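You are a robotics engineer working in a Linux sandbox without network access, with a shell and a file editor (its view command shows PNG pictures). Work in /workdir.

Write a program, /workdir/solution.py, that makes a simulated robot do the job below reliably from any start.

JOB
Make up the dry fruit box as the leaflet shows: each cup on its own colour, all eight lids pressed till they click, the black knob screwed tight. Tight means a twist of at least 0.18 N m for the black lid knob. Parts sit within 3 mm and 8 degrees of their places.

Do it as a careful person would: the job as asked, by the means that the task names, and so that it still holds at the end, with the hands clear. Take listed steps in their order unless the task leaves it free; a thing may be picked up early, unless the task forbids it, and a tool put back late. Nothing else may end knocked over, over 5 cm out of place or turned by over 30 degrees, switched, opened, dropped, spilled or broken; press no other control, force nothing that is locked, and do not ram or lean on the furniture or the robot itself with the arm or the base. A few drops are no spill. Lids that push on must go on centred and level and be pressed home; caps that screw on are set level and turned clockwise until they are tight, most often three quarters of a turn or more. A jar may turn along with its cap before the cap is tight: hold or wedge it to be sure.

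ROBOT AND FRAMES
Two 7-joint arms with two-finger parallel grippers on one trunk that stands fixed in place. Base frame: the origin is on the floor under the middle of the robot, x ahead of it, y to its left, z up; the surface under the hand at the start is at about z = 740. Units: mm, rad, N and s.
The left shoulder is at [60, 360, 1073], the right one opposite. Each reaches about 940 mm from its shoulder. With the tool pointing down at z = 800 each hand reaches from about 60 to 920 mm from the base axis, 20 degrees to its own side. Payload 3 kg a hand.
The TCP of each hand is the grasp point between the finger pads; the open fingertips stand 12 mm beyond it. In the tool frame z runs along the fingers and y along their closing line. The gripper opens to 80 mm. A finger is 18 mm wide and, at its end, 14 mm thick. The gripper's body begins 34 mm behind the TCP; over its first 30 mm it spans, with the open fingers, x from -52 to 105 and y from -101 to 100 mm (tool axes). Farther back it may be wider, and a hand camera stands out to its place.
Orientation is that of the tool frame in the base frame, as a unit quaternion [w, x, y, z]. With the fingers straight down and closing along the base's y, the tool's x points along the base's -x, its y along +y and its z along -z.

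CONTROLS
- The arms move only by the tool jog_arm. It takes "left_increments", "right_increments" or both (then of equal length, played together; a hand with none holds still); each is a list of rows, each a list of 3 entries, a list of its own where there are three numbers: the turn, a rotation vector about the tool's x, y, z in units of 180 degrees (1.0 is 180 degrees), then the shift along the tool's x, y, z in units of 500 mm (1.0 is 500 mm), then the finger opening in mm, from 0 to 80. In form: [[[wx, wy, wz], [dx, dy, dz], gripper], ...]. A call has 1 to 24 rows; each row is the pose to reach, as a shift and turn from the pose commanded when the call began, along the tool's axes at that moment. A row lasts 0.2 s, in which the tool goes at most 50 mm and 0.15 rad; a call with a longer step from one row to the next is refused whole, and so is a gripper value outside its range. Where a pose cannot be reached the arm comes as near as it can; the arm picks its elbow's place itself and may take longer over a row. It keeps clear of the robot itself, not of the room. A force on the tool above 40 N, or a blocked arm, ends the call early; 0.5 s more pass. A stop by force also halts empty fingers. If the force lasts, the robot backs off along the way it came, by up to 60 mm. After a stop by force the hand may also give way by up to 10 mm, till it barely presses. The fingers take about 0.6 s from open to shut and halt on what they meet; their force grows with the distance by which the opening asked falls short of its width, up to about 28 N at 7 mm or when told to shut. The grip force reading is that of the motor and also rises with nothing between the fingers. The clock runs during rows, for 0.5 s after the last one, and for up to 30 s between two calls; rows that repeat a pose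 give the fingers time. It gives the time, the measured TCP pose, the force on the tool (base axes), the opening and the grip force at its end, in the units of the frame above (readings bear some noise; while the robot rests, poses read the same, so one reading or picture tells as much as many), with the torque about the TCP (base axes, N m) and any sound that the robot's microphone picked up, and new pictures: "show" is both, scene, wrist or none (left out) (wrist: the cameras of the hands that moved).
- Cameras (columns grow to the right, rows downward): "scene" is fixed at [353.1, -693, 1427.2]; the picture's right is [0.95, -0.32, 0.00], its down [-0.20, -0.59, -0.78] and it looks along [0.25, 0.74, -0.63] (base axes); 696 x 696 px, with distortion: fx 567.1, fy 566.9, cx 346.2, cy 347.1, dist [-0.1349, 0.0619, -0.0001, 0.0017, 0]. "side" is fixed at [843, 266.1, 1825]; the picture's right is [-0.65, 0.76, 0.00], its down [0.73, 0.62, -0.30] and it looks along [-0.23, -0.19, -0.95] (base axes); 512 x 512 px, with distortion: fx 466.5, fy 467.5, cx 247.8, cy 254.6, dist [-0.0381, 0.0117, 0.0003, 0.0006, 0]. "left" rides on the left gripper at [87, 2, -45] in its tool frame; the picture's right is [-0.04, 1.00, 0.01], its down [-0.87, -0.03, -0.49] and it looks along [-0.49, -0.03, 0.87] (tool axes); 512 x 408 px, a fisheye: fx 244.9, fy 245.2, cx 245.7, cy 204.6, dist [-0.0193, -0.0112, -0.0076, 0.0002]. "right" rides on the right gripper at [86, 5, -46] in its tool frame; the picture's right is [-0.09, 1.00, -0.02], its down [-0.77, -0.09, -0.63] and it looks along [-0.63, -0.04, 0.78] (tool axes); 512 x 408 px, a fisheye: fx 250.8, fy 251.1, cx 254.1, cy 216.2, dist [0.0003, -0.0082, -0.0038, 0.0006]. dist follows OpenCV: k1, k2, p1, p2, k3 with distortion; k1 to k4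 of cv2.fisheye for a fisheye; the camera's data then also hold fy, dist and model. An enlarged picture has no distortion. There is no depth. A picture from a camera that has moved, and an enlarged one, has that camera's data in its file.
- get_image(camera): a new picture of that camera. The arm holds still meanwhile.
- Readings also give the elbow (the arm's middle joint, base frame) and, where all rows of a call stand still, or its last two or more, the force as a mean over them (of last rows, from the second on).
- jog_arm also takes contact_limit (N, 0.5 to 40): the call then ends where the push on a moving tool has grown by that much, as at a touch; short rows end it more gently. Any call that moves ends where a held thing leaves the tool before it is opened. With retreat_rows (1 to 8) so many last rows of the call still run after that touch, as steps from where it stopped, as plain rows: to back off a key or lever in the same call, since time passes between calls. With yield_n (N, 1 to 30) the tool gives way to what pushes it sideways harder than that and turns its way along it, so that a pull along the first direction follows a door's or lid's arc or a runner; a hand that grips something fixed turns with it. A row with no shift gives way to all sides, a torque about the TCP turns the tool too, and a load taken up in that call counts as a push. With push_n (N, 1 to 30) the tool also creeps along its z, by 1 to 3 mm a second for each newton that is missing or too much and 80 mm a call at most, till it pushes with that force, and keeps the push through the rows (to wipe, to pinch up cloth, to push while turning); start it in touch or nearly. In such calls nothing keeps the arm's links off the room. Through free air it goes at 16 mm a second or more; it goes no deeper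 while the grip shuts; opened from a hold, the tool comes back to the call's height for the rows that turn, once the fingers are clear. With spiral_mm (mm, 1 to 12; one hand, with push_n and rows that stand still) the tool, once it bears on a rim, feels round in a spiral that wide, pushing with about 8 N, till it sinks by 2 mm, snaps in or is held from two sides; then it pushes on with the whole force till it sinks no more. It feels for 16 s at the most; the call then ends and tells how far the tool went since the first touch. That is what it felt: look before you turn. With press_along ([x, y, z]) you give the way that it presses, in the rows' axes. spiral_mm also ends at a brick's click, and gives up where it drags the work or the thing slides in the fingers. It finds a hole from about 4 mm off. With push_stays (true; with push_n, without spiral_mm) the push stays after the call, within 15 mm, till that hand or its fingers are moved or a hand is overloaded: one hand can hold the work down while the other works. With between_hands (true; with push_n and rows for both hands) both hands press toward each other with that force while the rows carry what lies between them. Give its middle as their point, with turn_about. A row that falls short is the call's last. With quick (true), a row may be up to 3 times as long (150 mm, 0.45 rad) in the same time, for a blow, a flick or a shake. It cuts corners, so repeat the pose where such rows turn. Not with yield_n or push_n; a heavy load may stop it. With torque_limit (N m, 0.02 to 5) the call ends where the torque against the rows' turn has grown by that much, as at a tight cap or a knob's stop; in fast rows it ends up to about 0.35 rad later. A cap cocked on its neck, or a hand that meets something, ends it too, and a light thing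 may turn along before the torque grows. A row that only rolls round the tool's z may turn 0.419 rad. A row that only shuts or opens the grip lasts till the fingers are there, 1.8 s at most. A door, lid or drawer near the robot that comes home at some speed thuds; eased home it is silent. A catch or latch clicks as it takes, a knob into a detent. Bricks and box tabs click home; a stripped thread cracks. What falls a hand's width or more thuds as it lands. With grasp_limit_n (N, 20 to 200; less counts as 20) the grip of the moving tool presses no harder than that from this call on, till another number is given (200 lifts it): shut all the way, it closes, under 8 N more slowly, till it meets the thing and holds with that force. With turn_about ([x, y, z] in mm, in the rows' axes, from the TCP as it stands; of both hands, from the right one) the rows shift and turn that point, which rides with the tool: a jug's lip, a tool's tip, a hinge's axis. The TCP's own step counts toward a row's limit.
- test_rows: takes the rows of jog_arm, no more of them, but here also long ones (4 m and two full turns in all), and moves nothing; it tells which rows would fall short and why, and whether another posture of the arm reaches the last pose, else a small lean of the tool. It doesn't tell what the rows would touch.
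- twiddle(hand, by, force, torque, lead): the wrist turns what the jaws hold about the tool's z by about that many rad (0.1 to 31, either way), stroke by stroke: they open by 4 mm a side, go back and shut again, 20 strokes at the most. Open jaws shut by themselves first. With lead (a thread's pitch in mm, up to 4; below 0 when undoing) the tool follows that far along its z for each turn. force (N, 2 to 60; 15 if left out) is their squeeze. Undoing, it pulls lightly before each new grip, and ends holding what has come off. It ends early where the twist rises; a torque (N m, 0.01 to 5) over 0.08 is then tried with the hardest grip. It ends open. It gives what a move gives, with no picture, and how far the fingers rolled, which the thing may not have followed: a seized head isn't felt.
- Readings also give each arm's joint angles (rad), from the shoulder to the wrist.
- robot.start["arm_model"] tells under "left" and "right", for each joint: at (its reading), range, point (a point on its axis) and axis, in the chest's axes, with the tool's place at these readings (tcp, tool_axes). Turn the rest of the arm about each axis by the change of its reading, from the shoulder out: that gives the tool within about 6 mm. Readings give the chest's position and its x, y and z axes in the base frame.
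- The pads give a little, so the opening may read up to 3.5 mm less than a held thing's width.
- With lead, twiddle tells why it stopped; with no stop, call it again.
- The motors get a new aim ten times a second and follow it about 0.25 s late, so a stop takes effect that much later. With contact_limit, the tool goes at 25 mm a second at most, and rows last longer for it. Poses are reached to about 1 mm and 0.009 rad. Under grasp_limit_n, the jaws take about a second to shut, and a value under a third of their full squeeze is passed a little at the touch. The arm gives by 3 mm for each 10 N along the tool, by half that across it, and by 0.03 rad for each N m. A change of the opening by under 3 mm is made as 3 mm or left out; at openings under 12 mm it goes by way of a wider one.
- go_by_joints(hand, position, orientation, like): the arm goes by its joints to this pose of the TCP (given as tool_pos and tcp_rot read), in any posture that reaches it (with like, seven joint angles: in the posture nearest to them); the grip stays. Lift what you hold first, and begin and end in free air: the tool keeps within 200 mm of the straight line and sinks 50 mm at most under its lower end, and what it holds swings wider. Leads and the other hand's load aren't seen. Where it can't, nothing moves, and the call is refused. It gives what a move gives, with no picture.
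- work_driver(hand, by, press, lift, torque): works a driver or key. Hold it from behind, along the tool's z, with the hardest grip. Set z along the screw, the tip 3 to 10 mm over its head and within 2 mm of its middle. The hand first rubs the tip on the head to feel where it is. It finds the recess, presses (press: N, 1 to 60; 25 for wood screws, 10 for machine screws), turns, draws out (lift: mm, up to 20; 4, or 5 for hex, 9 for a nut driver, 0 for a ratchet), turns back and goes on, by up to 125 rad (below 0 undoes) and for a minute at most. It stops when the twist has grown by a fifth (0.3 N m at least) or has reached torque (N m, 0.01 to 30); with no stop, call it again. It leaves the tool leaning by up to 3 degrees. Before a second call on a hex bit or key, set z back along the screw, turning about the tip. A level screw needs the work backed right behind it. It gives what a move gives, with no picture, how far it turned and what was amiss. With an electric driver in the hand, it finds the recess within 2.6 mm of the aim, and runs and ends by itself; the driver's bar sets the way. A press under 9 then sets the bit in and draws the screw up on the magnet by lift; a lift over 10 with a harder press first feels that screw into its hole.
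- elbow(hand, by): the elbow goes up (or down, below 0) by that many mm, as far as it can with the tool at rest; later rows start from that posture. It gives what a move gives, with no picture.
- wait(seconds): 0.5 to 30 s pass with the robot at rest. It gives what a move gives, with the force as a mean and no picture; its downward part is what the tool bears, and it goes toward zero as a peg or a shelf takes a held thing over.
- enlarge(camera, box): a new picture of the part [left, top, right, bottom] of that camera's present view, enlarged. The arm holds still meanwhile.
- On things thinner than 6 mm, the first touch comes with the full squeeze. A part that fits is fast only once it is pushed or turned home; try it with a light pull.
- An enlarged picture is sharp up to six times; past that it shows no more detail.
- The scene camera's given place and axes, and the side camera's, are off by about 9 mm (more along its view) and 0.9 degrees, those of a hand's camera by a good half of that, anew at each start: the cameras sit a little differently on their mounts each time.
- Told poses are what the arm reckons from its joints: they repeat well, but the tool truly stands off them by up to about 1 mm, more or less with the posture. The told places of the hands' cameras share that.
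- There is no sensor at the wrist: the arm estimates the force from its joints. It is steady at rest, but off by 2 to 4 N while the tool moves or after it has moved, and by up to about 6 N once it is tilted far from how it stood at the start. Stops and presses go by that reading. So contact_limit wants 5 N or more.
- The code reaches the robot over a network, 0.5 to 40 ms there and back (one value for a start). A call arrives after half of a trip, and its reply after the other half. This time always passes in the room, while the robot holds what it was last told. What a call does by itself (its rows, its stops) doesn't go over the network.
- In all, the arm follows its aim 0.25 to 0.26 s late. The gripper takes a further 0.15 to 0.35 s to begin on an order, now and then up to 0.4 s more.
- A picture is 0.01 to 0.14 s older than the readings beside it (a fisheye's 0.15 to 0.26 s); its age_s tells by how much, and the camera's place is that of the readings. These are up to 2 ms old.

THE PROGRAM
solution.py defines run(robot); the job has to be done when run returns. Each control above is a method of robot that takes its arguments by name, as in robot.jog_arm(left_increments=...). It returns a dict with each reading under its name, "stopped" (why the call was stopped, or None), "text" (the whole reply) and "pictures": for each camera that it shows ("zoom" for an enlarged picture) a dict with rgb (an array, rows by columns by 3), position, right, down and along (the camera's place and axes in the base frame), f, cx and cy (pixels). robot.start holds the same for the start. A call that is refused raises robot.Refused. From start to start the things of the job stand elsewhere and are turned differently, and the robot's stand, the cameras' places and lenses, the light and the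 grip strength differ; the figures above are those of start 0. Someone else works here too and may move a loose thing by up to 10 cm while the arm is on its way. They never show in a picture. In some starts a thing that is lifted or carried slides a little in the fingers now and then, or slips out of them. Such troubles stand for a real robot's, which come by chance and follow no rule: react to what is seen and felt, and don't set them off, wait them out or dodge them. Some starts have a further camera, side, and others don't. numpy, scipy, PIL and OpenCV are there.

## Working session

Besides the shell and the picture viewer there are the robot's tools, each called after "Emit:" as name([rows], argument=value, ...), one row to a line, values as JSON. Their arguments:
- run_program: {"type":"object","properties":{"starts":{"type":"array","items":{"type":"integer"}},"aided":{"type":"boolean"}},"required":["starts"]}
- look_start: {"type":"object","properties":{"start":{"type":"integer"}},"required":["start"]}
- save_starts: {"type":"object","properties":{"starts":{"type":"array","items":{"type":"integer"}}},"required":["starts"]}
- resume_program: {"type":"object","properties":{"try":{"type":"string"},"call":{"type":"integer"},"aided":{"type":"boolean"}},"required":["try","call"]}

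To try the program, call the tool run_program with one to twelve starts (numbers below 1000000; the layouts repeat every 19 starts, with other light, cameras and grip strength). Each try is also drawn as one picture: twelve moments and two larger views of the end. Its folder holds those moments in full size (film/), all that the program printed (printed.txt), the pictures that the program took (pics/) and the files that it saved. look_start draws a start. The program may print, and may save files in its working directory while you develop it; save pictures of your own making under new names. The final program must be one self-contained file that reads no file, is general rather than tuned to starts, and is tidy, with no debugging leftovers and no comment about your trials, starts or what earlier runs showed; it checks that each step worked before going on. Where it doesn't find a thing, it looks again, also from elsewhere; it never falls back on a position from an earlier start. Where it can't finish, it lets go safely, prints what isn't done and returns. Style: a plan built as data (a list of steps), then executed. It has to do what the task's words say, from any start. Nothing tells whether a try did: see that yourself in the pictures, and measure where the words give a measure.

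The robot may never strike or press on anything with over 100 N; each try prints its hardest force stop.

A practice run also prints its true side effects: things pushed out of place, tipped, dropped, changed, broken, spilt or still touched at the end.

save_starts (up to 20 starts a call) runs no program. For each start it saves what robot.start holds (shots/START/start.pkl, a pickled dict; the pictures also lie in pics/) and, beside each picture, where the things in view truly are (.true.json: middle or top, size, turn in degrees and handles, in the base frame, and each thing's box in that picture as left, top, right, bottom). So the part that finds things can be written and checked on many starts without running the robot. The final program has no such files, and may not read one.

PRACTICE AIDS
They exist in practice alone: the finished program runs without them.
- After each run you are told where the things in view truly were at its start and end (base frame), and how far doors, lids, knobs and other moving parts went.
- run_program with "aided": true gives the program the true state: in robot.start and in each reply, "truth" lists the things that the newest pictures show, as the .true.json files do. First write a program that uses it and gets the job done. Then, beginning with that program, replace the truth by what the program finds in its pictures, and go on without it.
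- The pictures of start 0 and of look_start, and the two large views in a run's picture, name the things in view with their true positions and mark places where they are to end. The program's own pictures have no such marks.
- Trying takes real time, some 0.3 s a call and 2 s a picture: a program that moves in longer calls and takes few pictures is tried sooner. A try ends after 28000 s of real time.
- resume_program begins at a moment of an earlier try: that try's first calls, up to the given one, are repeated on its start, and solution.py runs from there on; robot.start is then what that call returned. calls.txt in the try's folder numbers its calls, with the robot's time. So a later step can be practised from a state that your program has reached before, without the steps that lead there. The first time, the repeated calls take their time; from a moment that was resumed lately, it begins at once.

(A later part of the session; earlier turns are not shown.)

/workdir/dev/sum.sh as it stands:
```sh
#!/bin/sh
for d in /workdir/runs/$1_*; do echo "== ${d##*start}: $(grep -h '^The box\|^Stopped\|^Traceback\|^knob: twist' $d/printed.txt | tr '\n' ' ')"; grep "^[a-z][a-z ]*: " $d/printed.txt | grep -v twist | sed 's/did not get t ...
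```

Emit:
run_program(starts=[60000,60001,60002,60003,60004,60005,60006,60007,60008,60009,60010,60011])

```text
start 60000: the program ran to its end; ended at 962 s after 521 calls; force stops 0; side effects: none; picture: runs/034_start60000/film.png
truly, at the start (base frame, mm): red cashew cup middle [711.0, -537.0, 768.0], turned 10.0 degrees; blue almond cup middle [804.0, -363.0, 768.0], turned 165.0 degrees; yellow raisin cup middle [588.0, -248.0, 768.0], turned 16.0 degrees; purple pistachio cup middle [507.0, -377.0, 768.0], turned -35.0 degrees; orange cardamom cup middle [805.0, -439.0, 765.0], turned -5.0 degrees; green melon seed cup middle [659.0, -348.0, 768.0], turned -135.0 degrees; white date cup middle [594.0, -521.0, 768.0], turned 170.0 degrees; brass knob collar middle [576.0, -180.0, 757.0], turned 160.0 degrees; small clear cup lid middle [831.0, -4.0, 763.0], turned 137.0 degrees; small clear cup lid middle [755.0, 10.0, 763.0], turned -98.0 degrees; small clear cup lid middle [617.0, 256.0, 762.0], turned 81.0 degrees; small clear cup lid middle [644.0, 149.0, 763.0], turned 170.0 degrees; small clear cup lid middle [639.0, 57.0, 763.0], turned 10.0 degrees; small clear cup lid middle [625.0, -21.0, 763.0], turned 70.0 degrees; small clear cup lid middle [536.0, -97.0, 761.0], turned 170.0 degrees; large window lid middle [819.0, 156.0, 768.0], turned 14.0 degrees
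truly, at the end (base frame, mm): red cashew cup middle [739.0, -136.0, 772.0], turned 10.0 degrees; blue almond cup middle [803.0, -151.0, 772.0], turned -148.0 degrees; yellow raisin cup middle [758.0, -199.0, 772.0], turned 101.0 degrees; purple pistachio cup middle [693.0, -183.0, 772.0], turned -4.0 degrees; orange cardamom cup middle [675.0, -120.0, 772.0], turned 165.0 degrees; green melon seed cup middle [721.0, -73.0, 772.0], turned -24.0 degrees; white date cup middle [784.0, -88.0, 772.0], turned -130.0 degrees; brass knob collar middle [739.0, -136.0, 826.0], turned 138.0 degrees; small clear cup lid middle [803.0, -151.0, 797.0], turned 87.0 degrees; small clear cup lid middle [739.0, -136.0, 797.0], turned -17.0 degrees; small clear cup lid middle [721.0, -73.0, 797.0], turned -114.0 degrees; small clear cup lid middle [784.0, -88.0, 797.0], turned 167.0 degrees; small clear cup lid middle [675.0, -120.0, 797.0], turned -16.0 degrees; small clear cup lid middle [758.0, -199.0, 797.0], turned 72.0 degrees; small clear cup lid middle [693.0, -183.0, 797.0], turned -175.0 degrees; large window lid middle [739.0, -136.0, 823.0], turned -46.0 degrees
yellow cup: the right hand did not get to where it was sent: stopped in row 4 (right hand): the held thing left the tool; the commanded pose is now the measured one
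collar: the right hand did not get to where it was sent: stopped in row 3 (right hand): the held thing left the tool; the commanded pose is now the measured one
knob: twist 0.41 N m
The box is made up.

start 60001: the program ran to its end; ended at 829 s after 403 calls; force stops 0; side effects: none; picture: runs/034_start60001/film.png
truly, at the start (base frame, mm): red cashew cup middle [496.0, -35.0, 764.0], turned 29.0 degrees; blue almond cup middle [595.0, 0.0, 764.0], turned -41.0 degrees; yellow raisin cup middle [617.0, -86.0, 764.0], turned 105.0 degrees; purple pistachio cup middle [530.0, -171.0, 764.0], turned -34.0 degrees; orange cardamom cup middle [805.0, -236.0, 759.0], turned 156.0 degrees; green melon seed cup middle [702.0, -46.0, 764.0], turned 115.0 degrees; white date cup middle [651.0, -210.0, 764.0], turned 140.0 degrees; brass knob collar middle [428.0, -55.0, 754.0], turned -101.0 degrees; small clear cup lid middle [627.0, 252.0, 760.0], turned 84.0 degrees; small clear cup lid middle [541.0, 263.0, 760.0], turned -45.0 degrees; small clear cup lid middle [284.0, 465.0, 754.0], turned 58.0 degrees; small clear cup lid middle [411.0, 324.0, 760.0], turned -95.0 degrees; small clear cup lid middle [410.0, 253.0, 760.0], turned -110.0 degrees; small clear cup lid middle [424.0, 186.0, 760.0], turned -74.0 degrees; small clear cup lid middle [425.0, 109.0, 760.0], turned 140.0 degrees; large window lid middle [547.0, 400.0, 764.0], turned -93.0 degrees
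truly, at the end (base frame, mm): red cashew cup middle [590.0, 117.0, 768.0], turned 3.0 degrees; blue almond cup middle [647.0, 119.0, 768.0], turned -167.0 degrees; yellow raisin cup middle [621.0, 69.0, 768.0], turned 45.0 degrees; purple pistachio cup middle [563.0, 66.0, 768.0], turned 13.0 degrees; orange cardamom cup middle [533.0, 114.0, 768.0], turned -26.0 degrees; green melon seed cup middle [559.0, 164.0, 768.0], turned -129.0 degrees; white date cup middle [615.0, 168.0, 768.0], turned -145.0 degrees; brass knob collar middle [589.0, 117.0, 815.0], turned -102.0 degrees; small clear cup lid middle [590.0, 117.0, 790.0], turned 20.0 degrees; small clear cup lid middle [647.0, 119.0, 790.0], turned -1.0 degrees; small clear cup lid middle [559.0, 164.0, 790.0], turned 27.0 degrees; small clear cup lid middle [615.0, 168.0, 790.0], turned -88.0 degrees; small clear cup lid middle [533.0, 114.0, 790.0], turned -128.0 degrees; small clear cup lid middle [563.0, 66.0, 790.0], turned -48.0 degrees; small clear cup lid middle [621.0, 69.0, 790.0], turned 121.0 degrees; large window lid middle [589.0, 117.0, 812.0], turned -87.0 degrees
blue cup: the right hand did not get to where it was sent: out of reach
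knob: twist 0.40 N m
The box is made up.

start 60002: the program ran to its end; ended at 884 s after 432 calls; force stops 0; side effects: none; picture: runs/034_start60002/film.png
truly, at the start (base frame, mm): red cashew cup middle [747.0, -101.0, 768.0], turned -142.0 degrees; blue almond cup middle [543.0, -135.0, 768.0], turned 18.0 degrees; yellow raisin cup middle [488.0, -215.0, 768.0], turned -65.0 degrees; purple pistachio cup middle [484.0, 114.0, 768.0], turned -119.0 degrees; orange cardamom cup middle [731.0, 239.0, 768.0], turned 94.0 degrees; green melon seed cup middle [643.0, -219.0, 768.0], turned -127.0 degrees; white date cup middle [650.0, -310.0, 763.0], turned 177.0 degrees; brass knob collar middle [458.0, -50.0, 753.0], turned -69.0 degrees; small clear cup lid middle [761.0, -271.0, 764.0], turned 148.0 degrees; small clear cup lid middle [638.0, 234.0, 764.0], turned -95.0 degrees; small clear cup lid middle [525.0, 516.0, 758.0], turned 6.0 degrees; small clear cup lid middle [541.0, 361.0, 764.0], turned -114.0 degrees; small clear cup lid middle [567.0, 266.0, 764.0], turned -35.0 degrees; small clear cup lid middle [522.0, 208.0, 764.0], turned 176.0 degrees; small clear cup lid middle [764.0, -183.0, 764.0], turned 38.0 degrees; large window lid middle [700.0, 402.0, 768.0], turned -73.0 degrees
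truly, at the end (base frame, mm): red cashew cup middle [673.0, 96.0, 772.0], turned -100.0 degrees; blue almond cup middle [735.0, 94.0, 772.0], turned 11.0 degrees; yellow raisin cup middle [703.0, 42.0, 772.0], turned -119.0 degrees; purple pistachio cup middle [642.0, 44.0, 772.0], turned -69.0 degrees; orange cardamom cup middle [612.0, 98.0, 772.0], turned 78.0 degrees; green melon seed cup middle [644.0, 150.0, 772.0], turned -3.0 degrees; white date cup middle [706.0, 148.0, 772.0], turned -28.0 degrees; brass knob collar middle [673.0, 96.0, 822.0], turned -68.0 degrees; small clear cup lid middle [706.0, 148.0, 795.0], turned -169.0 degrees; small clear cup lid middle [673.0, 96.0, 795.0], turned -35.0 degrees; small clear cup lid middle [644.0, 150.0, 795.0], turned -109.0 degrees; small clear cup lid middle [612.0, 98.0, 795.0], turned -112.0 degrees; small clear cup lid middle [703.0, 42.0, 795.0], turned -57.0 degrees; small clear cup lid middle [735.0, 94.0, 795.0], turned 177.0 degrees; small clear cup lid middle [642.0, 44.0, 795.0], turned 60.0 degrees; large window lid middle [673.0, 96.0, 819.0], turned -65.0 degrees
red cup: the fingers did not close on it
red cup: it is no longer where it was
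knob: twist 0.37 N m
The box is made up.

start 60003: the program ran to its end; ended at 882 s after 450 calls; force stops 0; side effects: none; picture: runs/034_start60003/film.png
truly, at the start (base frame, mm): red cashew cup middle [469.0, 113.0, 759.0], turned -170.0 degrees; blue almond cup middle [691.0, -151.0, 759.0], turned -157.0 degrees; yellow raisin cup middle [481.0, -170.0, 759.0], turned 166.0 degrees; purple pistachio cup middle [549.0, -11.0, 759.0], turned 139.0 degrees; orange cardamom cup middle [475.0, -258.0, 759.0], turned 103.0 degrees; green melon seed cup middle [643.0, -29.0, 759.0], turned 103.0 degrees; white date cup middle [641.0, -228.0, 759.0], turned 167.0 degrees; brass knob collar middle [481.0, -30.0, 748.0], turned 97.0 degrees; small clear cup lid middle [735.0, 282.0, 754.0], turned 131.0 degrees; small clear cup lid middle [650.0, 275.0, 754.0], turned -78.0 degrees; small clear cup lid middle [518.0, 463.0, 754.0], turned 27.0 degrees; small clear cup lid middle [505.0, 368.0, 754.0], turned 167.0 degrees; small clear cup lid middle [544.0, 281.0, 754.0], turned -8.0 degrees; small clear cup lid middle [515.0, 202.0, 754.0], turned -5.0 degrees; small clear cup lid middle [624.0, -131.0, 754.0], turned 19.0 degrees; large window lid middle [667.0, 440.0, 758.0], turned -17.0 degrees
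truly, at the end (base frame, mm): red cashew cup middle [660.0, 124.0, 762.0], turned -177.0 degrees; blue almond cup middle [718.0, 118.0, 762.0], turned -129.0 degrees; yellow raisin cup middle [684.0, 71.0, 762.0], turned 107.0 degrees; purple pistachio cup middle [627.0, 76.0, 762.0], turned 155.0 degrees; orange cardamom cup middle [603.0, 129.0, 762.0], turned 93.0 degrees; green melon seed cup middle [636.0, 176.0, 762.0], turned 40.0 degrees; white date cup middle [694.0, 171.0, 762.0], turned -102.0 degrees; brass knob collar middle [660.0, 124.0, 810.0], turned 96.0 degrees; small clear cup lid middle [684.0, 71.0, 784.0], turned 178.0 degrees; small clear cup lid middle [660.0, 124.0, 784.0], turned -27.0 degrees; small clear cup lid middle [636.0, 176.0, 784.0], turned -15.0 degrees; small clear cup lid middle [694.0, 171.0, 784.0], turned -170.0 degrees; small clear cup lid middle [627.0, 76.0, 784.0], turned 24.0 degrees; small clear cup lid middle [718.0, 118.0, 784.0], turned 0.0 degrees; small clear cup lid middle [603.0, 129.0, 784.0], turned -2.0 degrees; large window lid middle [660.0, 124.0, 807.0], turned -16.0 degrees
lid of the yellow cup: the fingers did not close on it
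lid of the yellow cup: it is no longer where it was
orange cup: the right hand did not get to where it was sent: stopped in row 4 (right hand): the held thing left the tool; the commanded pose is now the measured one
collar: the left hand did not get to where it was sent: stopped in row 5 (left hand): the held thing left the tool; the commanded pose is now the measured one
collar: it did not come up with the hand
knob: twist 0.34 N m
The box is made up.

start 60004: the program ran to its end; ended at 503 s after 277 calls; force stops 0; side effects: none; picture: runs/034_start60004/film.png
truly, at the start (base frame, mm): red cashew cup middle [584.0, -177.0, 775.0], turned 95.0 degrees; blue almond cup middle [787.0, -306.0, 775.0], turned -138.0 degrees; yellow raisin cup middle [578.0, -247.0, 775.0], turned -93.0 degrees; purple pistachio cup middle [668.0, -401.0, 775.0], turned -55.0 degrees; orange cardamom cup middle [702.0, -186.0, 775.0], turned -126.0 degrees; green melon seed cup middle [775.0, -187.0, 775.0], turned 51.0 degrees; white date cup middle [696.0, -256.0, 775.0], turned 66.0 degrees; brass knob collar middle [534.0, 121.0, 764.0], turned -159.0 degrees; small clear cup lid middle [807.0, 130.0, 770.0], turned -157.0 degrees; small clear cup lid middle [711.0, 124.0, 770.0], turned -20.0 degrees; small clear cup lid middle [570.0, 394.0, 766.0], turned -47.0 degrees; small clear cup lid middle [590.0, 233.0, 770.0], turned 9.0 degrees; small clear cup lid middle [588.0, 145.0, 770.0], turned 8.0 degrees; small clear cup lid middle [586.0, 41.0, 770.0], turned -26.0 degrees; small clear cup lid middle [526.0, -40.0, 769.0], turned -67.0 degrees; large window lid middle [757.0, 274.0, 775.0], turned -65.0 degrees
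truly, at the end (base frame, mm): red cashew cup middle [733.0, -25.0, 780.0], turned 49.0 degrees; blue almond cup middle [798.0, -23.0, 780.0], turned -123.0 degrees; yellow raisin cup middle [767.0, -81.0, 780.0], turned 23.0 degrees; purple pistachio cup middle [701.0, -82.0, 780.0], turned -14.0 degrees; orange cardamom cup middle [702.0, -186.0, 775.0], turned -126.0 degrees; green melon seed cup middle [775.0, -187.0, 775.0], turned 51.0 degrees; white date cup middle [696.0, -256.0, 775.0], turned 66.0 degrees; brass knob collar middle [534.0, 121.0, 764.0], turned -159.0 degrees; small clear cup lid middle [767.0, -81.0, 804.0], turned -114.0 degrees; small clear cup lid middle [733.0, -25.0, 804.0], turned 62.0 degrees; small clear cup lid middle [570.0, 394.0, 766.0], turned -47.0 degrees; small clear cup lid middle [590.0, 233.0, 770.0], turned 9.0 degrees; small clear cup lid middle [588.0, 145.0, 770.0], turned 8.0 degrees; small clear cup lid middle [798.0, -23.0, 804.0], turned -13.0 degrees; small clear cup lid middle [526.0, -40.0, 769.0], turned -67.0 degrees; large window lid middle [757.0, 274.0, 775.0], turned -65.0 degrees
blue cup: the right hand did not get to where it was sent: stopped in row 4 (right hand): the held thing left the tool; the commanded pose is now the measured one
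orange cup: it is no longer where it was
orange cup: it is no longer where it was
orange cup: it is no longer where it was
orange cup: it is no longer where it was
orange cup: it is no longer where it was
orange cup: it is no longer where it was
orange cup: it is no longer where it was
orange cup: it is no longer where it was
orange cup: it is no longer where it was
Stopped: orange cup failed 9 times. Not done: orange cup, lid of the purple cup, lid of the orange cup, white cup, green cup, lid of the white cup, lid of the green cup, window lid, collar, knob.

start 60005: the program ran to its end; ended at 892 s after 478 calls; force stops 0; side effects: none; picture: runs/034_start60005/film.png
truly, at the start (base frame, mm): red cashew cup middle [717.0, -178.0, 762.0], turned 136.0 degrees; blue almond cup middle [371.0, 467.0, 762.0], turned -99.0 degrees; yellow raisin cup middle [511.0, -274.0, 762.0], turned 118.0 degrees; purple pistachio cup middle [440.0, -146.0, 762.0], turned 69.0 degrees; orange cardamom cup middle [582.0, -145.0, 762.0], turned 152.0 degrees; green melon seed cup middle [417.0, 43.0, 762.0], turned -49.0 degrees; white date cup middle [653.0, -136.0, 762.0], turned -91.0 degrees; brass knob collar middle [434.0, -314.0, 746.0], turned 88.0 degrees; small clear cup lid middle [602.0, 278.0, 757.0], turned -1.0 degrees; small clear cup lid middle [530.0, 271.0, 757.0], turned -121.0 degrees; small clear cup lid middle [601.0, -235.0, 757.0], turned -46.0 degrees; small clear cup lid middle [394.0, 339.0, 757.0], turned 37.0 degrees; small clear cup lid middle [443.0, 270.0, 757.0], turned 109.0 degrees; small clear cup lid middle [426.0, 198.0, 757.0], turned -10.0 degrees; small clear cup lid middle [620.0, -26.0, 757.0], turned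 -34.0 degrees; large window lid middle [546.0, 423.0, 761.0], turned 157.0 degrees
truly, at the end (base frame, mm): red cashew cup middle [572.0, 116.0, 766.0], turned 146.0 degrees; blue almond cup middle [636.0, 124.0, 766.0], turned 10.0 degrees; yellow raisin cup middle [610.0, 65.0, 766.0], turned 78.0 degrees; purple pistachio cup middle [547.0, 59.0, 766.0], turned 121.0 degrees; orange cardamom cup middle [509.0, 109.0, 766.0], turned 153.0 degrees; green melon seed cup middle [534.0, 167.0, 766.0], turned -93.0 degrees; white date cup middle [598.0, 174.0, 766.0], turned -25.0 degrees; brass knob collar middle [572.0, 116.0, 818.0], turned 171.0 degrees; small clear cup lid middle [610.0, 65.0, 790.0], turned 62.0 degrees; small clear cup lid middle [636.0, 124.0, 790.0], turned -55.0 degrees; small clear cup lid middle [534.0, 167.0, 790.0], turned -58.0 degrees; small clear cup lid middle [598.0, 174.0, 790.0], turned 35.0 degrees; small clear cup lid middle [509.0, 109.0, 790.0], turned 129.0 degrees; small clear cup lid middle [547.0, 59.0, 790.0], turned 26.0 degrees; small clear cup lid middle [572.0, 116.0, 790.0], turned -141.0 degrees; large window lid middle [572.0, 117.0, 815.0], turned 151.0 degrees
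red cup: the right hand did not get to where it was sent: stopped in row 5 (right hand): the held thing left the tool; the commanded pose is now the measured one
knob: it did not come up with the hand
knob: twist 0.34 N m
The box is made up.

start 60006: the program ran to its end; ended at 831 s after 399 calls; force stops 0; side effects: none; picture: runs/034_start60006/film.png
truly, at the start (base frame, mm): red cashew cup middle [548.0, -335.0, 766.0], turned 160.0 degrees; blue almond cup middle [726.0, 205.0, 766.0], turned 25.0 degrees; yellow raisin cup middle [464.0, 68.0, 766.0], turned 103.0 degrees; purple pistachio cup middle [528.0, -70.0, 766.0], turned 148.0 degrees; orange cardamom cup middle [568.0, -282.0, 766.0], turned 145.0 degrees; green melon seed cup middle [554.0, 274.0, 766.0], turned -150.0 degrees; white date cup middle [496.0, -190.0, 766.0], turned 114.0 degrees; brass knob collar middle [432.0, -129.0, 755.0], turned 79.0 degrees; small clear cup lid middle [679.0, -146.0, 761.0], turned 165.0 degrees; small clear cup lid middle [656.0, 200.0, 761.0], turned 124.0 degrees; small clear cup lid middle [519.0, 470.0, 761.0], turned -88.0 degrees; small clear cup lid middle [556.0, 365.0, 761.0], turned -115.0 degrees; small clear cup lid middle [571.0, -167.0, 761.0], turned 19.0 degrees; small clear cup lid middle [713.0, -311.0, 761.0], turned -153.0 degrees; small clear cup lid middle [543.0, 148.0, 761.0], turned -2.0 degrees; large window lid middle [698.0, 349.0, 765.0], turned 95.0 degrees
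truly, at the end (base frame, mm): red cashew cup middle [653.0, 60.0, 769.0], turned 125.0 degrees; blue almond cup middle [709.0, 45.0, 769.0], turned 7.0 degrees; yellow raisin cup middle [669.0, 4.0, 769.0], turned -162.0 degrees; purple pistachio cup middle [613.0, 19.0, 769.0], turned 161.0 degrees; orange cardamom cup middle [598.0, 74.0, 769.0], turned 119.0 degrees; green melon seed cup middle [638.0, 115.0, 769.0], turned 139.0 degrees; white date cup middle [694.0, 100.0, 769.0], turned -13.0 degrees; brass knob collar middle [653.0, 60.0, 816.0], turned 84.0 degrees; small clear cup lid middle [669.0, 4.0, 791.0], turned -128.0 degrees; small clear cup lid middle [653.0, 60.0, 791.0], turned -163.0 degrees; small clear cup lid middle [638.0, 115.0, 791.0], turned -135.0 degrees; small clear cup lid middle [598.0, 74.0, 791.0], turned -131.0 degrees; small clear cup lid middle [613.0, 19.0, 791.0], turned 39.0 degrees; small clear cup lid middle [694.0, 100.0, 791.0], turned -132.0 degrees; small clear cup lid middle [709.0, 45.0, 791.0], turned 20.0 degrees; large window lid middle [653.0, 60.0, 814.0], turned 89.0 degrees
knob: twist 0.39 N m
The box is made up.

start 60007: the program ran to its end; ended at 850 s after 445 calls; force stops 0; side effects: none; picture: runs/034_start60007/film.png
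truly, at the start (base frame, mm): red cashew cup middle [719.0, 301.0, 777.0], turned -160.0 degrees; blue almond cup middle [566.0, 127.0, 777.0], turned 4.0 degrees; yellow raisin cup middle [704.0, -198.0, 777.0], turned 56.0 degrees; purple pistachio cup middle [740.0, -116.0, 777.0], turned -36.0 degrees; orange cardamom cup middle [844.0, -235.0, 777.0], turned 107.0 degrees; green melon seed cup middle [622.0, 403.0, 777.0], turned -14.0 degrees; white date cup middle [732.0, -280.0, 765.0], turned 144.0 degrees; brass knob collar middle [553.0, -91.0, 767.0], turned -114.0 degrees; small clear cup lid middle [823.0, 253.0, 773.0], turned 81.0 degrees; small clear cup lid middle [620.0, 334.0, 773.0], turned -20.0 degrees; small clear cup lid middle [598.0, 479.0, 773.0], turned -112.0 degrees; small clear cup lid middle [743.0, -27.0, 773.0], turned 71.0 degrees; small clear cup lid middle [605.0, 13.0, 773.0], turned -17.0 degrees; small clear cup lid middle [605.0, 208.0, 773.0], turned -20.0 degrees; small clear cup lid middle [815.0, -54.0, 773.0], turned -132.0 degrees; large window lid middle [760.0, 431.0, 777.0], turned 43.0 degrees
truly, at the end (base frame, mm): red cashew cup middle [765.0, 141.0, 781.0], turned -158.0 degrees; blue almond cup middle [824.0, 139.0, 781.0], turned -2.0 degrees; yellow raisin cup middle [793.0, 90.0, 781.0], turned -22.0 degrees; purple pistachio cup middle [735.0, 92.0, 781.0], turned -155.0 degrees; orange cardamom cup middle [708.0, 142.0, 781.0], turned 67.0 degrees; green melon seed cup middle [737.0, 192.0, 781.0], turned -73.0 degrees; white date cup middle [796.0, 190.0, 781.0], turned 54.0 degrees; brass knob collar middle [766.0, 141.0, 828.0], turned -119.0 degrees; small clear cup lid middle [765.0, 141.0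, 803.0], turned -144.0 degrees; small clear cup lid middle [796.0, 190.0, 803.0], turned 4.0 degrees; small clear cup lid middle [737.0, 192.0, 803.0], turned -138.0 degrees; small clear cup lid middle [793.0, 90.0, 803.0], turned -3.0 degrees; small clear cup lid middle [735.0, 92.0, 803.0], turned 16.0 degrees; small clear cup lid middle [824.0, 139.0, 803.0], turned -27.0 degrees; small clear cup lid middle [708.0, 142.0, 803.0], turned -135.0 degrees; large window lid middle [766.0, 141.0, 826.0], turned 44.0 degrees
knob: twist 0.36 N m
The box is made up.

start 60008: the program ran to its end; ended at 881 s after 456 calls; force stops 0; side effects: none; picture: runs/034_start60008/film.png
truly, at the start (base frame, mm): red cashew cup middle [612.0, -334.0, 774.0], turned -6.0 degrees; blue almond cup middle [446.0, -395.0, 774.0], turned -165.0 degrees; yellow raisin cup middle [414.0, -283.0, 774.0], turned 158.0 degrees; purple pistachio cup middle [502.0, -229.0, 774.0], turned 39.0 degrees; orange cardamom cup middle [475.0, -299.0, 774.0], turned -13.0 degrees; green melon seed cup middle [352.0, -437.0, 774.0], turned 28.0 degrees; white date cup middle [529.0, -482.0, 774.0], turned 109.0 degrees; brass knob collar middle [354.0, -191.0, 763.0], turned 29.0 degrees; small clear cup lid middle [663.0, 11.0, 769.0], turned -39.0 degrees; small clear cup lid middle [597.0, 43.0, 769.0], turned 38.0 degrees; small clear cup lid middle [523.0, 285.0, 769.0], turned 12.0 degrees; small clear cup lid middle [497.0, 195.0, 769.0], turned 81.0 degrees; small clear cup lid middle [488.0, 116.0, 769.0], turned 123.0 degrees; small clear cup lid middle [464.0, 10.0, 769.0], turned 51.0 degrees; small clear cup lid middle [323.0, -302.0, 769.0], turned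 -170.0 degrees; large window lid middle [639.0, 178.0, 773.0], turned 83.0 degrees
truly, at the end (base frame, mm): red cashew cup middle [578.0, -102.0, 777.0], turned 0.0 degrees; blue almond cup middle [633.0, -117.0, 777.0], turned 175.0 degrees; yellow raisin cup middle [592.0, -158.0, 777.0], turned 100.0 degrees; purple pistachio cup middle [537.0, -143.0, 777.0], turned 21.0 degrees; orange cardamom cup middle [523.0, -89.0, 777.0], turned -31.0 degrees; green melon seed cup middle [563.0, -47.0, 777.0], turned -25.0 degrees; white date cup middle [619.0, -62.0, 777.0], turned 164.0 degrees; brass knob collar middle [578.0, -103.0, 824.0], turned 36.0 degrees; small clear cup lid middle [578.0, -102.0, 799.0], turned -58.0 degrees; small clear cup lid middle [633.0, -117.0, 799.0], turned 121.0 degrees; small clear cup lid middle [563.0, -47.0, 799.0], turned -28.0 degrees; small clear cup lid middle [523.0, -89.0, 799.0], turned 108.0 degrees; small clear cup lid middle [537.0, -143.0, 799.0], turned 130.0 degrees; small clear cup lid middle [592.0, -158.0, 799.0], turned 18.0 degrees; small clear cup lid middle [619.0, -62.0, 799.0], turned -134.0 degrees; large window lid middle [578.0, -103.0, 822.0], turned 80.0 degrees
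knob: it is no longer where it was
knob: twist 0.30 N m
The box is made up.

start 60009: the program ran to its end; ended at 829 s after 419 calls; force stops 0; side effects: none; picture: runs/034_start60009/film.png
truly, at the start (base frame, mm): red cashew cup middle [595.0, -240.0, 758.0], turned 110.0 degrees; blue almond cup middle [539.0, 427.0, 758.0], turned 13.0 degrees; yellow raisin cup middle [794.0, -109.0, 758.0], turned 139.0 degrees; purple pistachio cup middle [820.0, 181.0, 758.0], turned -107.0 degrees; orange cardamom cup middle [569.0, 128.0, 758.0], turned -93.0 degrees; green melon seed cup middle [559.0, 62.0, 758.0], turned 123.0 degrees; white date cup middle [679.0, -195.0, 758.0], turned 2.0 degrees; brass knob collar middle [515.0, -47.0, 748.0], turned -89.0 degrees; small clear cup lid middle [542.0, -127.0, 754.0], turned -88.0 degrees; small clear cup lid middle [700.0, 216.0, 754.0], turned 97.0 degrees; small clear cup lid middle [749.0, -193.0, 754.0], turned 38.0 degrees; small clear cup lid middle [813.0, -305.0, 754.0], turned -12.0 degrees; small clear cup lid middle [606.0, 212.0, 754.0], turned 150.0 degrees; small clear cup lid middle [593.0, 323.0, 754.0], turned 120.0 degrees; small clear cup lid middle [718.0, -127.0, 754.0], turned -135.0 degrees; large window lid middle [752.0, 346.0, 758.0], turned -141.0 degrees
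truly, at the end (base frame, mm): red cashew cup middle [716.0, 41.0, 762.0], turned 118.0 degrees; blue almond cup middle [775.0, 35.0, 762.0], turned 8.0 degrees; yellow raisin cup middle [741.0, -13.0, 762.0], turned 81.0 degrees; purple pistachio cup middle [682.0, -7.0, 762.0], turned 73.0 degrees; orange cardamom cup middle [658.0, 47.0, 762.0], turned -64.0 degrees; green melon seed cup middle [693.0, 95.0, 762.0], turned 62.0 degrees; white date cup middle [752.0, 89.0, 762.0], turned -118.0 degrees; brass knob collar middle [717.0, 41.0, 810.0], turned -83.0 degrees; small clear cup lid middle [658.0, 47.0, 784.0], turned -93.0 degrees; small clear cup lid middle [716.0, 41.0, 784.0], turned 154.0 degrees; small clear cup lid middle [682.0, -7.0, 784.0], turned -6.0 degrees; small clear cup lid middle [693.0, 95.0, 784.0], turned 60.0 degrees; small clear cup lid middle [741.0, -13.0, 784.0], turned 111.0 degrees; small clear cup lid middle [752.0, 89.0, 784.0], turned 150.0 degrees; small clear cup lid middle [775.0, 35.0, 784.0], turned 142.0 degrees; large window lid middle [717.0, 41.0, 808.0], turned -135.0 degrees
lid of the purple cup: the right hand did not get to where it was sent: out of reach
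knob: twist 0.43 N m
The box is made up.

start 60010: the program ran to its end; ended at 896 s after 420 calls; force stops 0; side effects: none; picture: runs/034_start60010/film.png
truly, at the start (base frame, mm): red cashew cup middle [603.0, -212.0, 765.0], turned -70.0 degrees; blue almond cup middle [690.0, -275.0, 765.0], turned 64.0 degrees; yellow raisin cup middle [482.0, -343.0, 765.0], turned -26.0 degrees; purple pistachio cup middle [499.0, -211.0, 765.0], turned -165.0 degrees; orange cardamom cup middle [688.0, -465.0, 765.0], turned -42.0 degrees; green melon seed cup middle [610.0, -304.0, 765.0], turned -151.0 degrees; white date cup middle [576.0, -383.0, 765.0], turned 148.0 degrees; brass knob collar middle [423.0, -131.0, 749.0], turned -105.0 degrees; small clear cup lid middle [716.0, 62.0, 760.0], turned 138.0 degrees; small clear cup lid middle [632.0, 69.0, 760.0], turned -74.0 degrees; small clear cup lid middle [523.0, 268.0, 760.0], turned -134.0 degrees; small clear cup lid middle [523.0, 188.0, 760.0], turned 57.0 degrees; small clear cup lid middle [531.0, 114.0, 760.0], turned -57.0 degrees; small clear cup lid middle [496.0, 10.0, 760.0], turned 52.0 degrees; small clear cup lid middle [479.0, -84.0, 760.0], turned 118.0 degrees; large window lid middle [683.0, 209.0, 765.0], turned -142.0 degrees
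truly, at the end (base frame, mm): red cashew cup middle [647.0, -80.0, 769.0], turned -173.0 degrees; blue almond cup middle [708.0, -98.0, 769.0], turned 64.0 degrees; yellow raisin cup middle [663.0, -142.0, 769.0], turned 72.0 degrees; purple pistachio cup middle [601.0, -125.0, 769.0], turned -138.0 degrees; orange cardamom cup middle [586.0, -63.0, 769.0], turned -76.0 degrees; green melon seed cup middle [632.0, -18.0, 769.0], turned -56.0 degrees; white date cup middle [693.0, -36.0, 769.0], turned -165.0 degrees; brass knob collar middle [647.0, -81.0, 821.0], turned -102.0 degrees; small clear cup lid middle [708.0, -98.0, 793.0], turned -133.0 degrees; small clear cup lid middle [647.0, -80.0, 793.0], turned 8.0 degrees; small clear cup lid middle [632.0, -18.0, 793.0], turned -169.0 degrees; small clear cup lid middle [693.0, -36.0, 793.0], turned 77.0 degrees; small clear cup lid middle [586.0, -63.0, 793.0], turned -69.0 degrees; small clear cup lid middle [601.0, -125.0, 793.0], turned 67.0 degrees; small clear cup lid middle [663.0, -142.0, 793.0], turned 103.0 degrees; large window lid middle [647.0, -80.0, 818.0], turned -150.0 degrees
red cup: the fingers did not close on it
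red cup: it is no longer where it was
knob: twist 0.42 N m
The box is made up.

start 60011: the program ran to its end; ended at 798 s after 401 calls; force stops 1, the hardest at 40 N; side effects: none; picture: runs/034_start60011/film.png
truly, at the start (base frame, mm): red cashew cup middle [780.0, -181.0, 777.0], turned 0.0 degrees; blue almond cup middle [653.0, -267.0, 777.0], turned 20.0 degrees; yellow raisin cup middle [734.0, -269.0, 777.0], turned 88.0 degrees; purple pistachio cup middle [573.0, -333.0, 777.0], turned 130.0 degrees; orange cardamom cup middle [757.0, -426.0, 765.0], turned 95.0 degrees; green melon seed cup middle [707.0, -171.0, 777.0], turned -79.0 degrees; white date cup middle [589.0, -152.0, 777.0], turned 160.0 degrees; brass knob collar middle [512.0, -30.0, 766.0], turned -72.0 degrees; small clear cup lid middle [793.0, 117.0, 772.0], turned 85.0 degrees; small clear cup lid middle [724.0, 150.0, 772.0], turned 153.0 degrees; small clear cup lid middle [612.0, 454.0, 767.0], turned 161.0 degrees; small clear cup lid middle [608.0, 296.0, 772.0], turned 171.0 degrees; small clear cup lid middle [590.0, 203.0, 772.0], turned -6.0 degrees; small clear cup lid middle [575.0, 130.0, 772.0], turned -35.0 degrees; small clear cup lid middle [541.0, 29.0, 772.0], turned 130.0 degrees; large window lid middle [773.0, 307.0, 777.0], turned -108.0 degrees
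truly, at the end (base frame, mm): red cashew cup middle [713.0, 7.0, 781.0], turned 10.0 degrees; blue almond cup middle [771.0, -2.0, 781.0], turned 9.0 degrees; yellow raisin cup middle [734.0, -47.0, 781.0], turned -172.0 degrees; purple pistachio cup middle [677.0, -39.0, 781.0], turned 159.0 degrees; orange cardamom cup middle [655.0, 16.0, 781.0], turned 83.0 degrees; green melon seed cup middle [692.0, 62.0, 781.0], turned 32.0 degrees; white date cup middle [749.0, 53.0, 781.0], turned 20.0 degrees; brass knob collar middle [712.0, 8.0, 828.0], turned -67.0 degrees; small clear cup lid middle [713.0, 7.0, 802.0], turned -151.0 degrees; small clear cup lid middle [771.0, -2.0, 802.0], turned -171.0 degrees; small clear cup lid middle [692.0, 62.0, 802.0], turned 41.0 degrees; small clear cup lid middle [749.0, 53.0, 802.0], turned -172.0 degrees; small clear cup lid middle [655.0, 16.0, 802.0], turned -18.0 degrees; small clear cup lid middle [677.0, -39.0, 802.0], turned -17.0 degrees; small clear cup lid middle [734.0, -47.0, 802.0], turned 99.0 degrees; large window lid middle [713.0, 7.0, 825.0], turned -114.0 degrees
knob: twist 0.29 N m
The box is made up.
```

```bash
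cd /workdir; dev/sum.sh 034
```

```text
== 60000: knob: twist 0.41 N m The box is made up. 
yellow cup: the right hand : stopped in row 4 (right hand): the held thing left the tool
collar: the right hand : stopped in row 3 (right hand): the held thing left the tool
== 60001: knob: twist 0.40 N m The box is made up. 
blue cup: the right hand : out of reach
== 60002: knob: twist 0.37 N m The box is made up. 
red cup: the fingers did not close on it
red cup: it is no longer where it was
== 60003: knob: twist 0.34 N m The box is made up. 
lid of the yellow cup: the fingers did not close on it
lid of the yellow cup: it is no longer where it was
orange cup: the right hand : stopped in row 4 (right hand): the held thing left the tool
collar: the left hand : stopped in row 5 (left hand): the held thing left the tool
collar: it did not come up with the hand
== 60004: Stopped: orange cup failed 9 times. Not done: orange cup, lid of the purple cup, lid of the orange cup, white cup, green cup, lid of the white cup, lid of the green cup, window lid, collar, knob. 
blue cup: the right hand : stopped in row 4 (right hand): the held thing left the tool
orange cup: it is no longer where it was
orange cup: it is no longer where it was
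orange cup: it is no longer where it was
orange cup: it is no longer where it was
orange cup: it is no longer where it was
orange cup: it is no longer where it was
orange cup: it is no longer where it was
orange cup: it is no longer where it was
orange cup: it is no longer where it was
== 60005: knob: twist 0.34 N m The box is made up. 
red cup: the right hand : stopped in row 5 (right hand): the held thing left the tool
knob: it did not come up with the hand
== 60006: knob: twist 0.39 N m The box is made up. 
== 60007: knob: twist 0.36 N m The box is made up. 
== 60008: knob: twist 0.30 N m The box is made up. 
knob: it is no longer where it was
== 60009: knob: twist 0.43 N m The box is made up. 
lid of the purple cup: the right hand : out of reach
== 60010: knob: twist 0.42 N m The box is made up. 
red cup: the fingers did not close on it
red cup: it is no longer where it was
== 60011: knob: twist 0.29 N m The box is made up. 
```

```bash
cd /workdir; ls runs | tail -20; cat runs/034_start60004/printed.txt | head -60; ls runs/034_start60004/pics | tail -30; wc -l src/*
```

```text
033_start39998
033_start39999
033_start40001
033_start40003
033_start40006
033_start40008
033_start40012
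033_start40013
034_start60000
034_start60001
034_start60002
034_start60003
034_start60004
034_start60005
034_start60006
034_start60007
034_start60008
034_start60009
034_start60010
034_start60011
blue cup: the right hand did not get to where it was sent: stopped in row 4 (right hand): the held thing left the tool; the commanded pose is now the measured one
orange cup: it is no longer where it was
orange cup: it is no longer where it was
orange cup: it is no longer where it was
orange cup: it is no longer where it was
orange cup: it is no longer where it was
orange cup: it is no longer where it was
orange cup: it is no longer where it was
orange cup: it is no longer where it was
orange cup: it is no longer where it was
Stopped: orange cup failed 9 times. Not done: orange cup, lid of the purple cup, lid of the orange cup, white cup, green cup, lid of the white cup, lid of the green cup, window lid, collar, knob.
270_zoom.json
270_zoom.png
274_zoom.json
274_zoom.png
277_zoom.json
277_zoom.png
281_zoom.json
281_zoom.png
283_zoom.json
283_zoom.png
287_zoom.json
287_zoom.png
289_zoom.json
289_zoom.png
294_zoom.json
294_zoom.png
296_zoom.json
296_zoom.png
300_zoom.json
300_zoom.png
302_zoom.json
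302_zoom.png
307_zoom.json
307_zoom.png
309_zoom.json
309_zoom.png
313_zoom.json
313_zoom.png
315_zoom.json
315_zoom.png
   89 src/a_geometry.py
  163 src/b_arm.py
   98 src/c_view.py
  235 src/d_fit.py
   86 src/e_parts.py
  445 src/f_bench.py
  176 src/g_plan.py
  377 src/h_job.py
 1669 total
```

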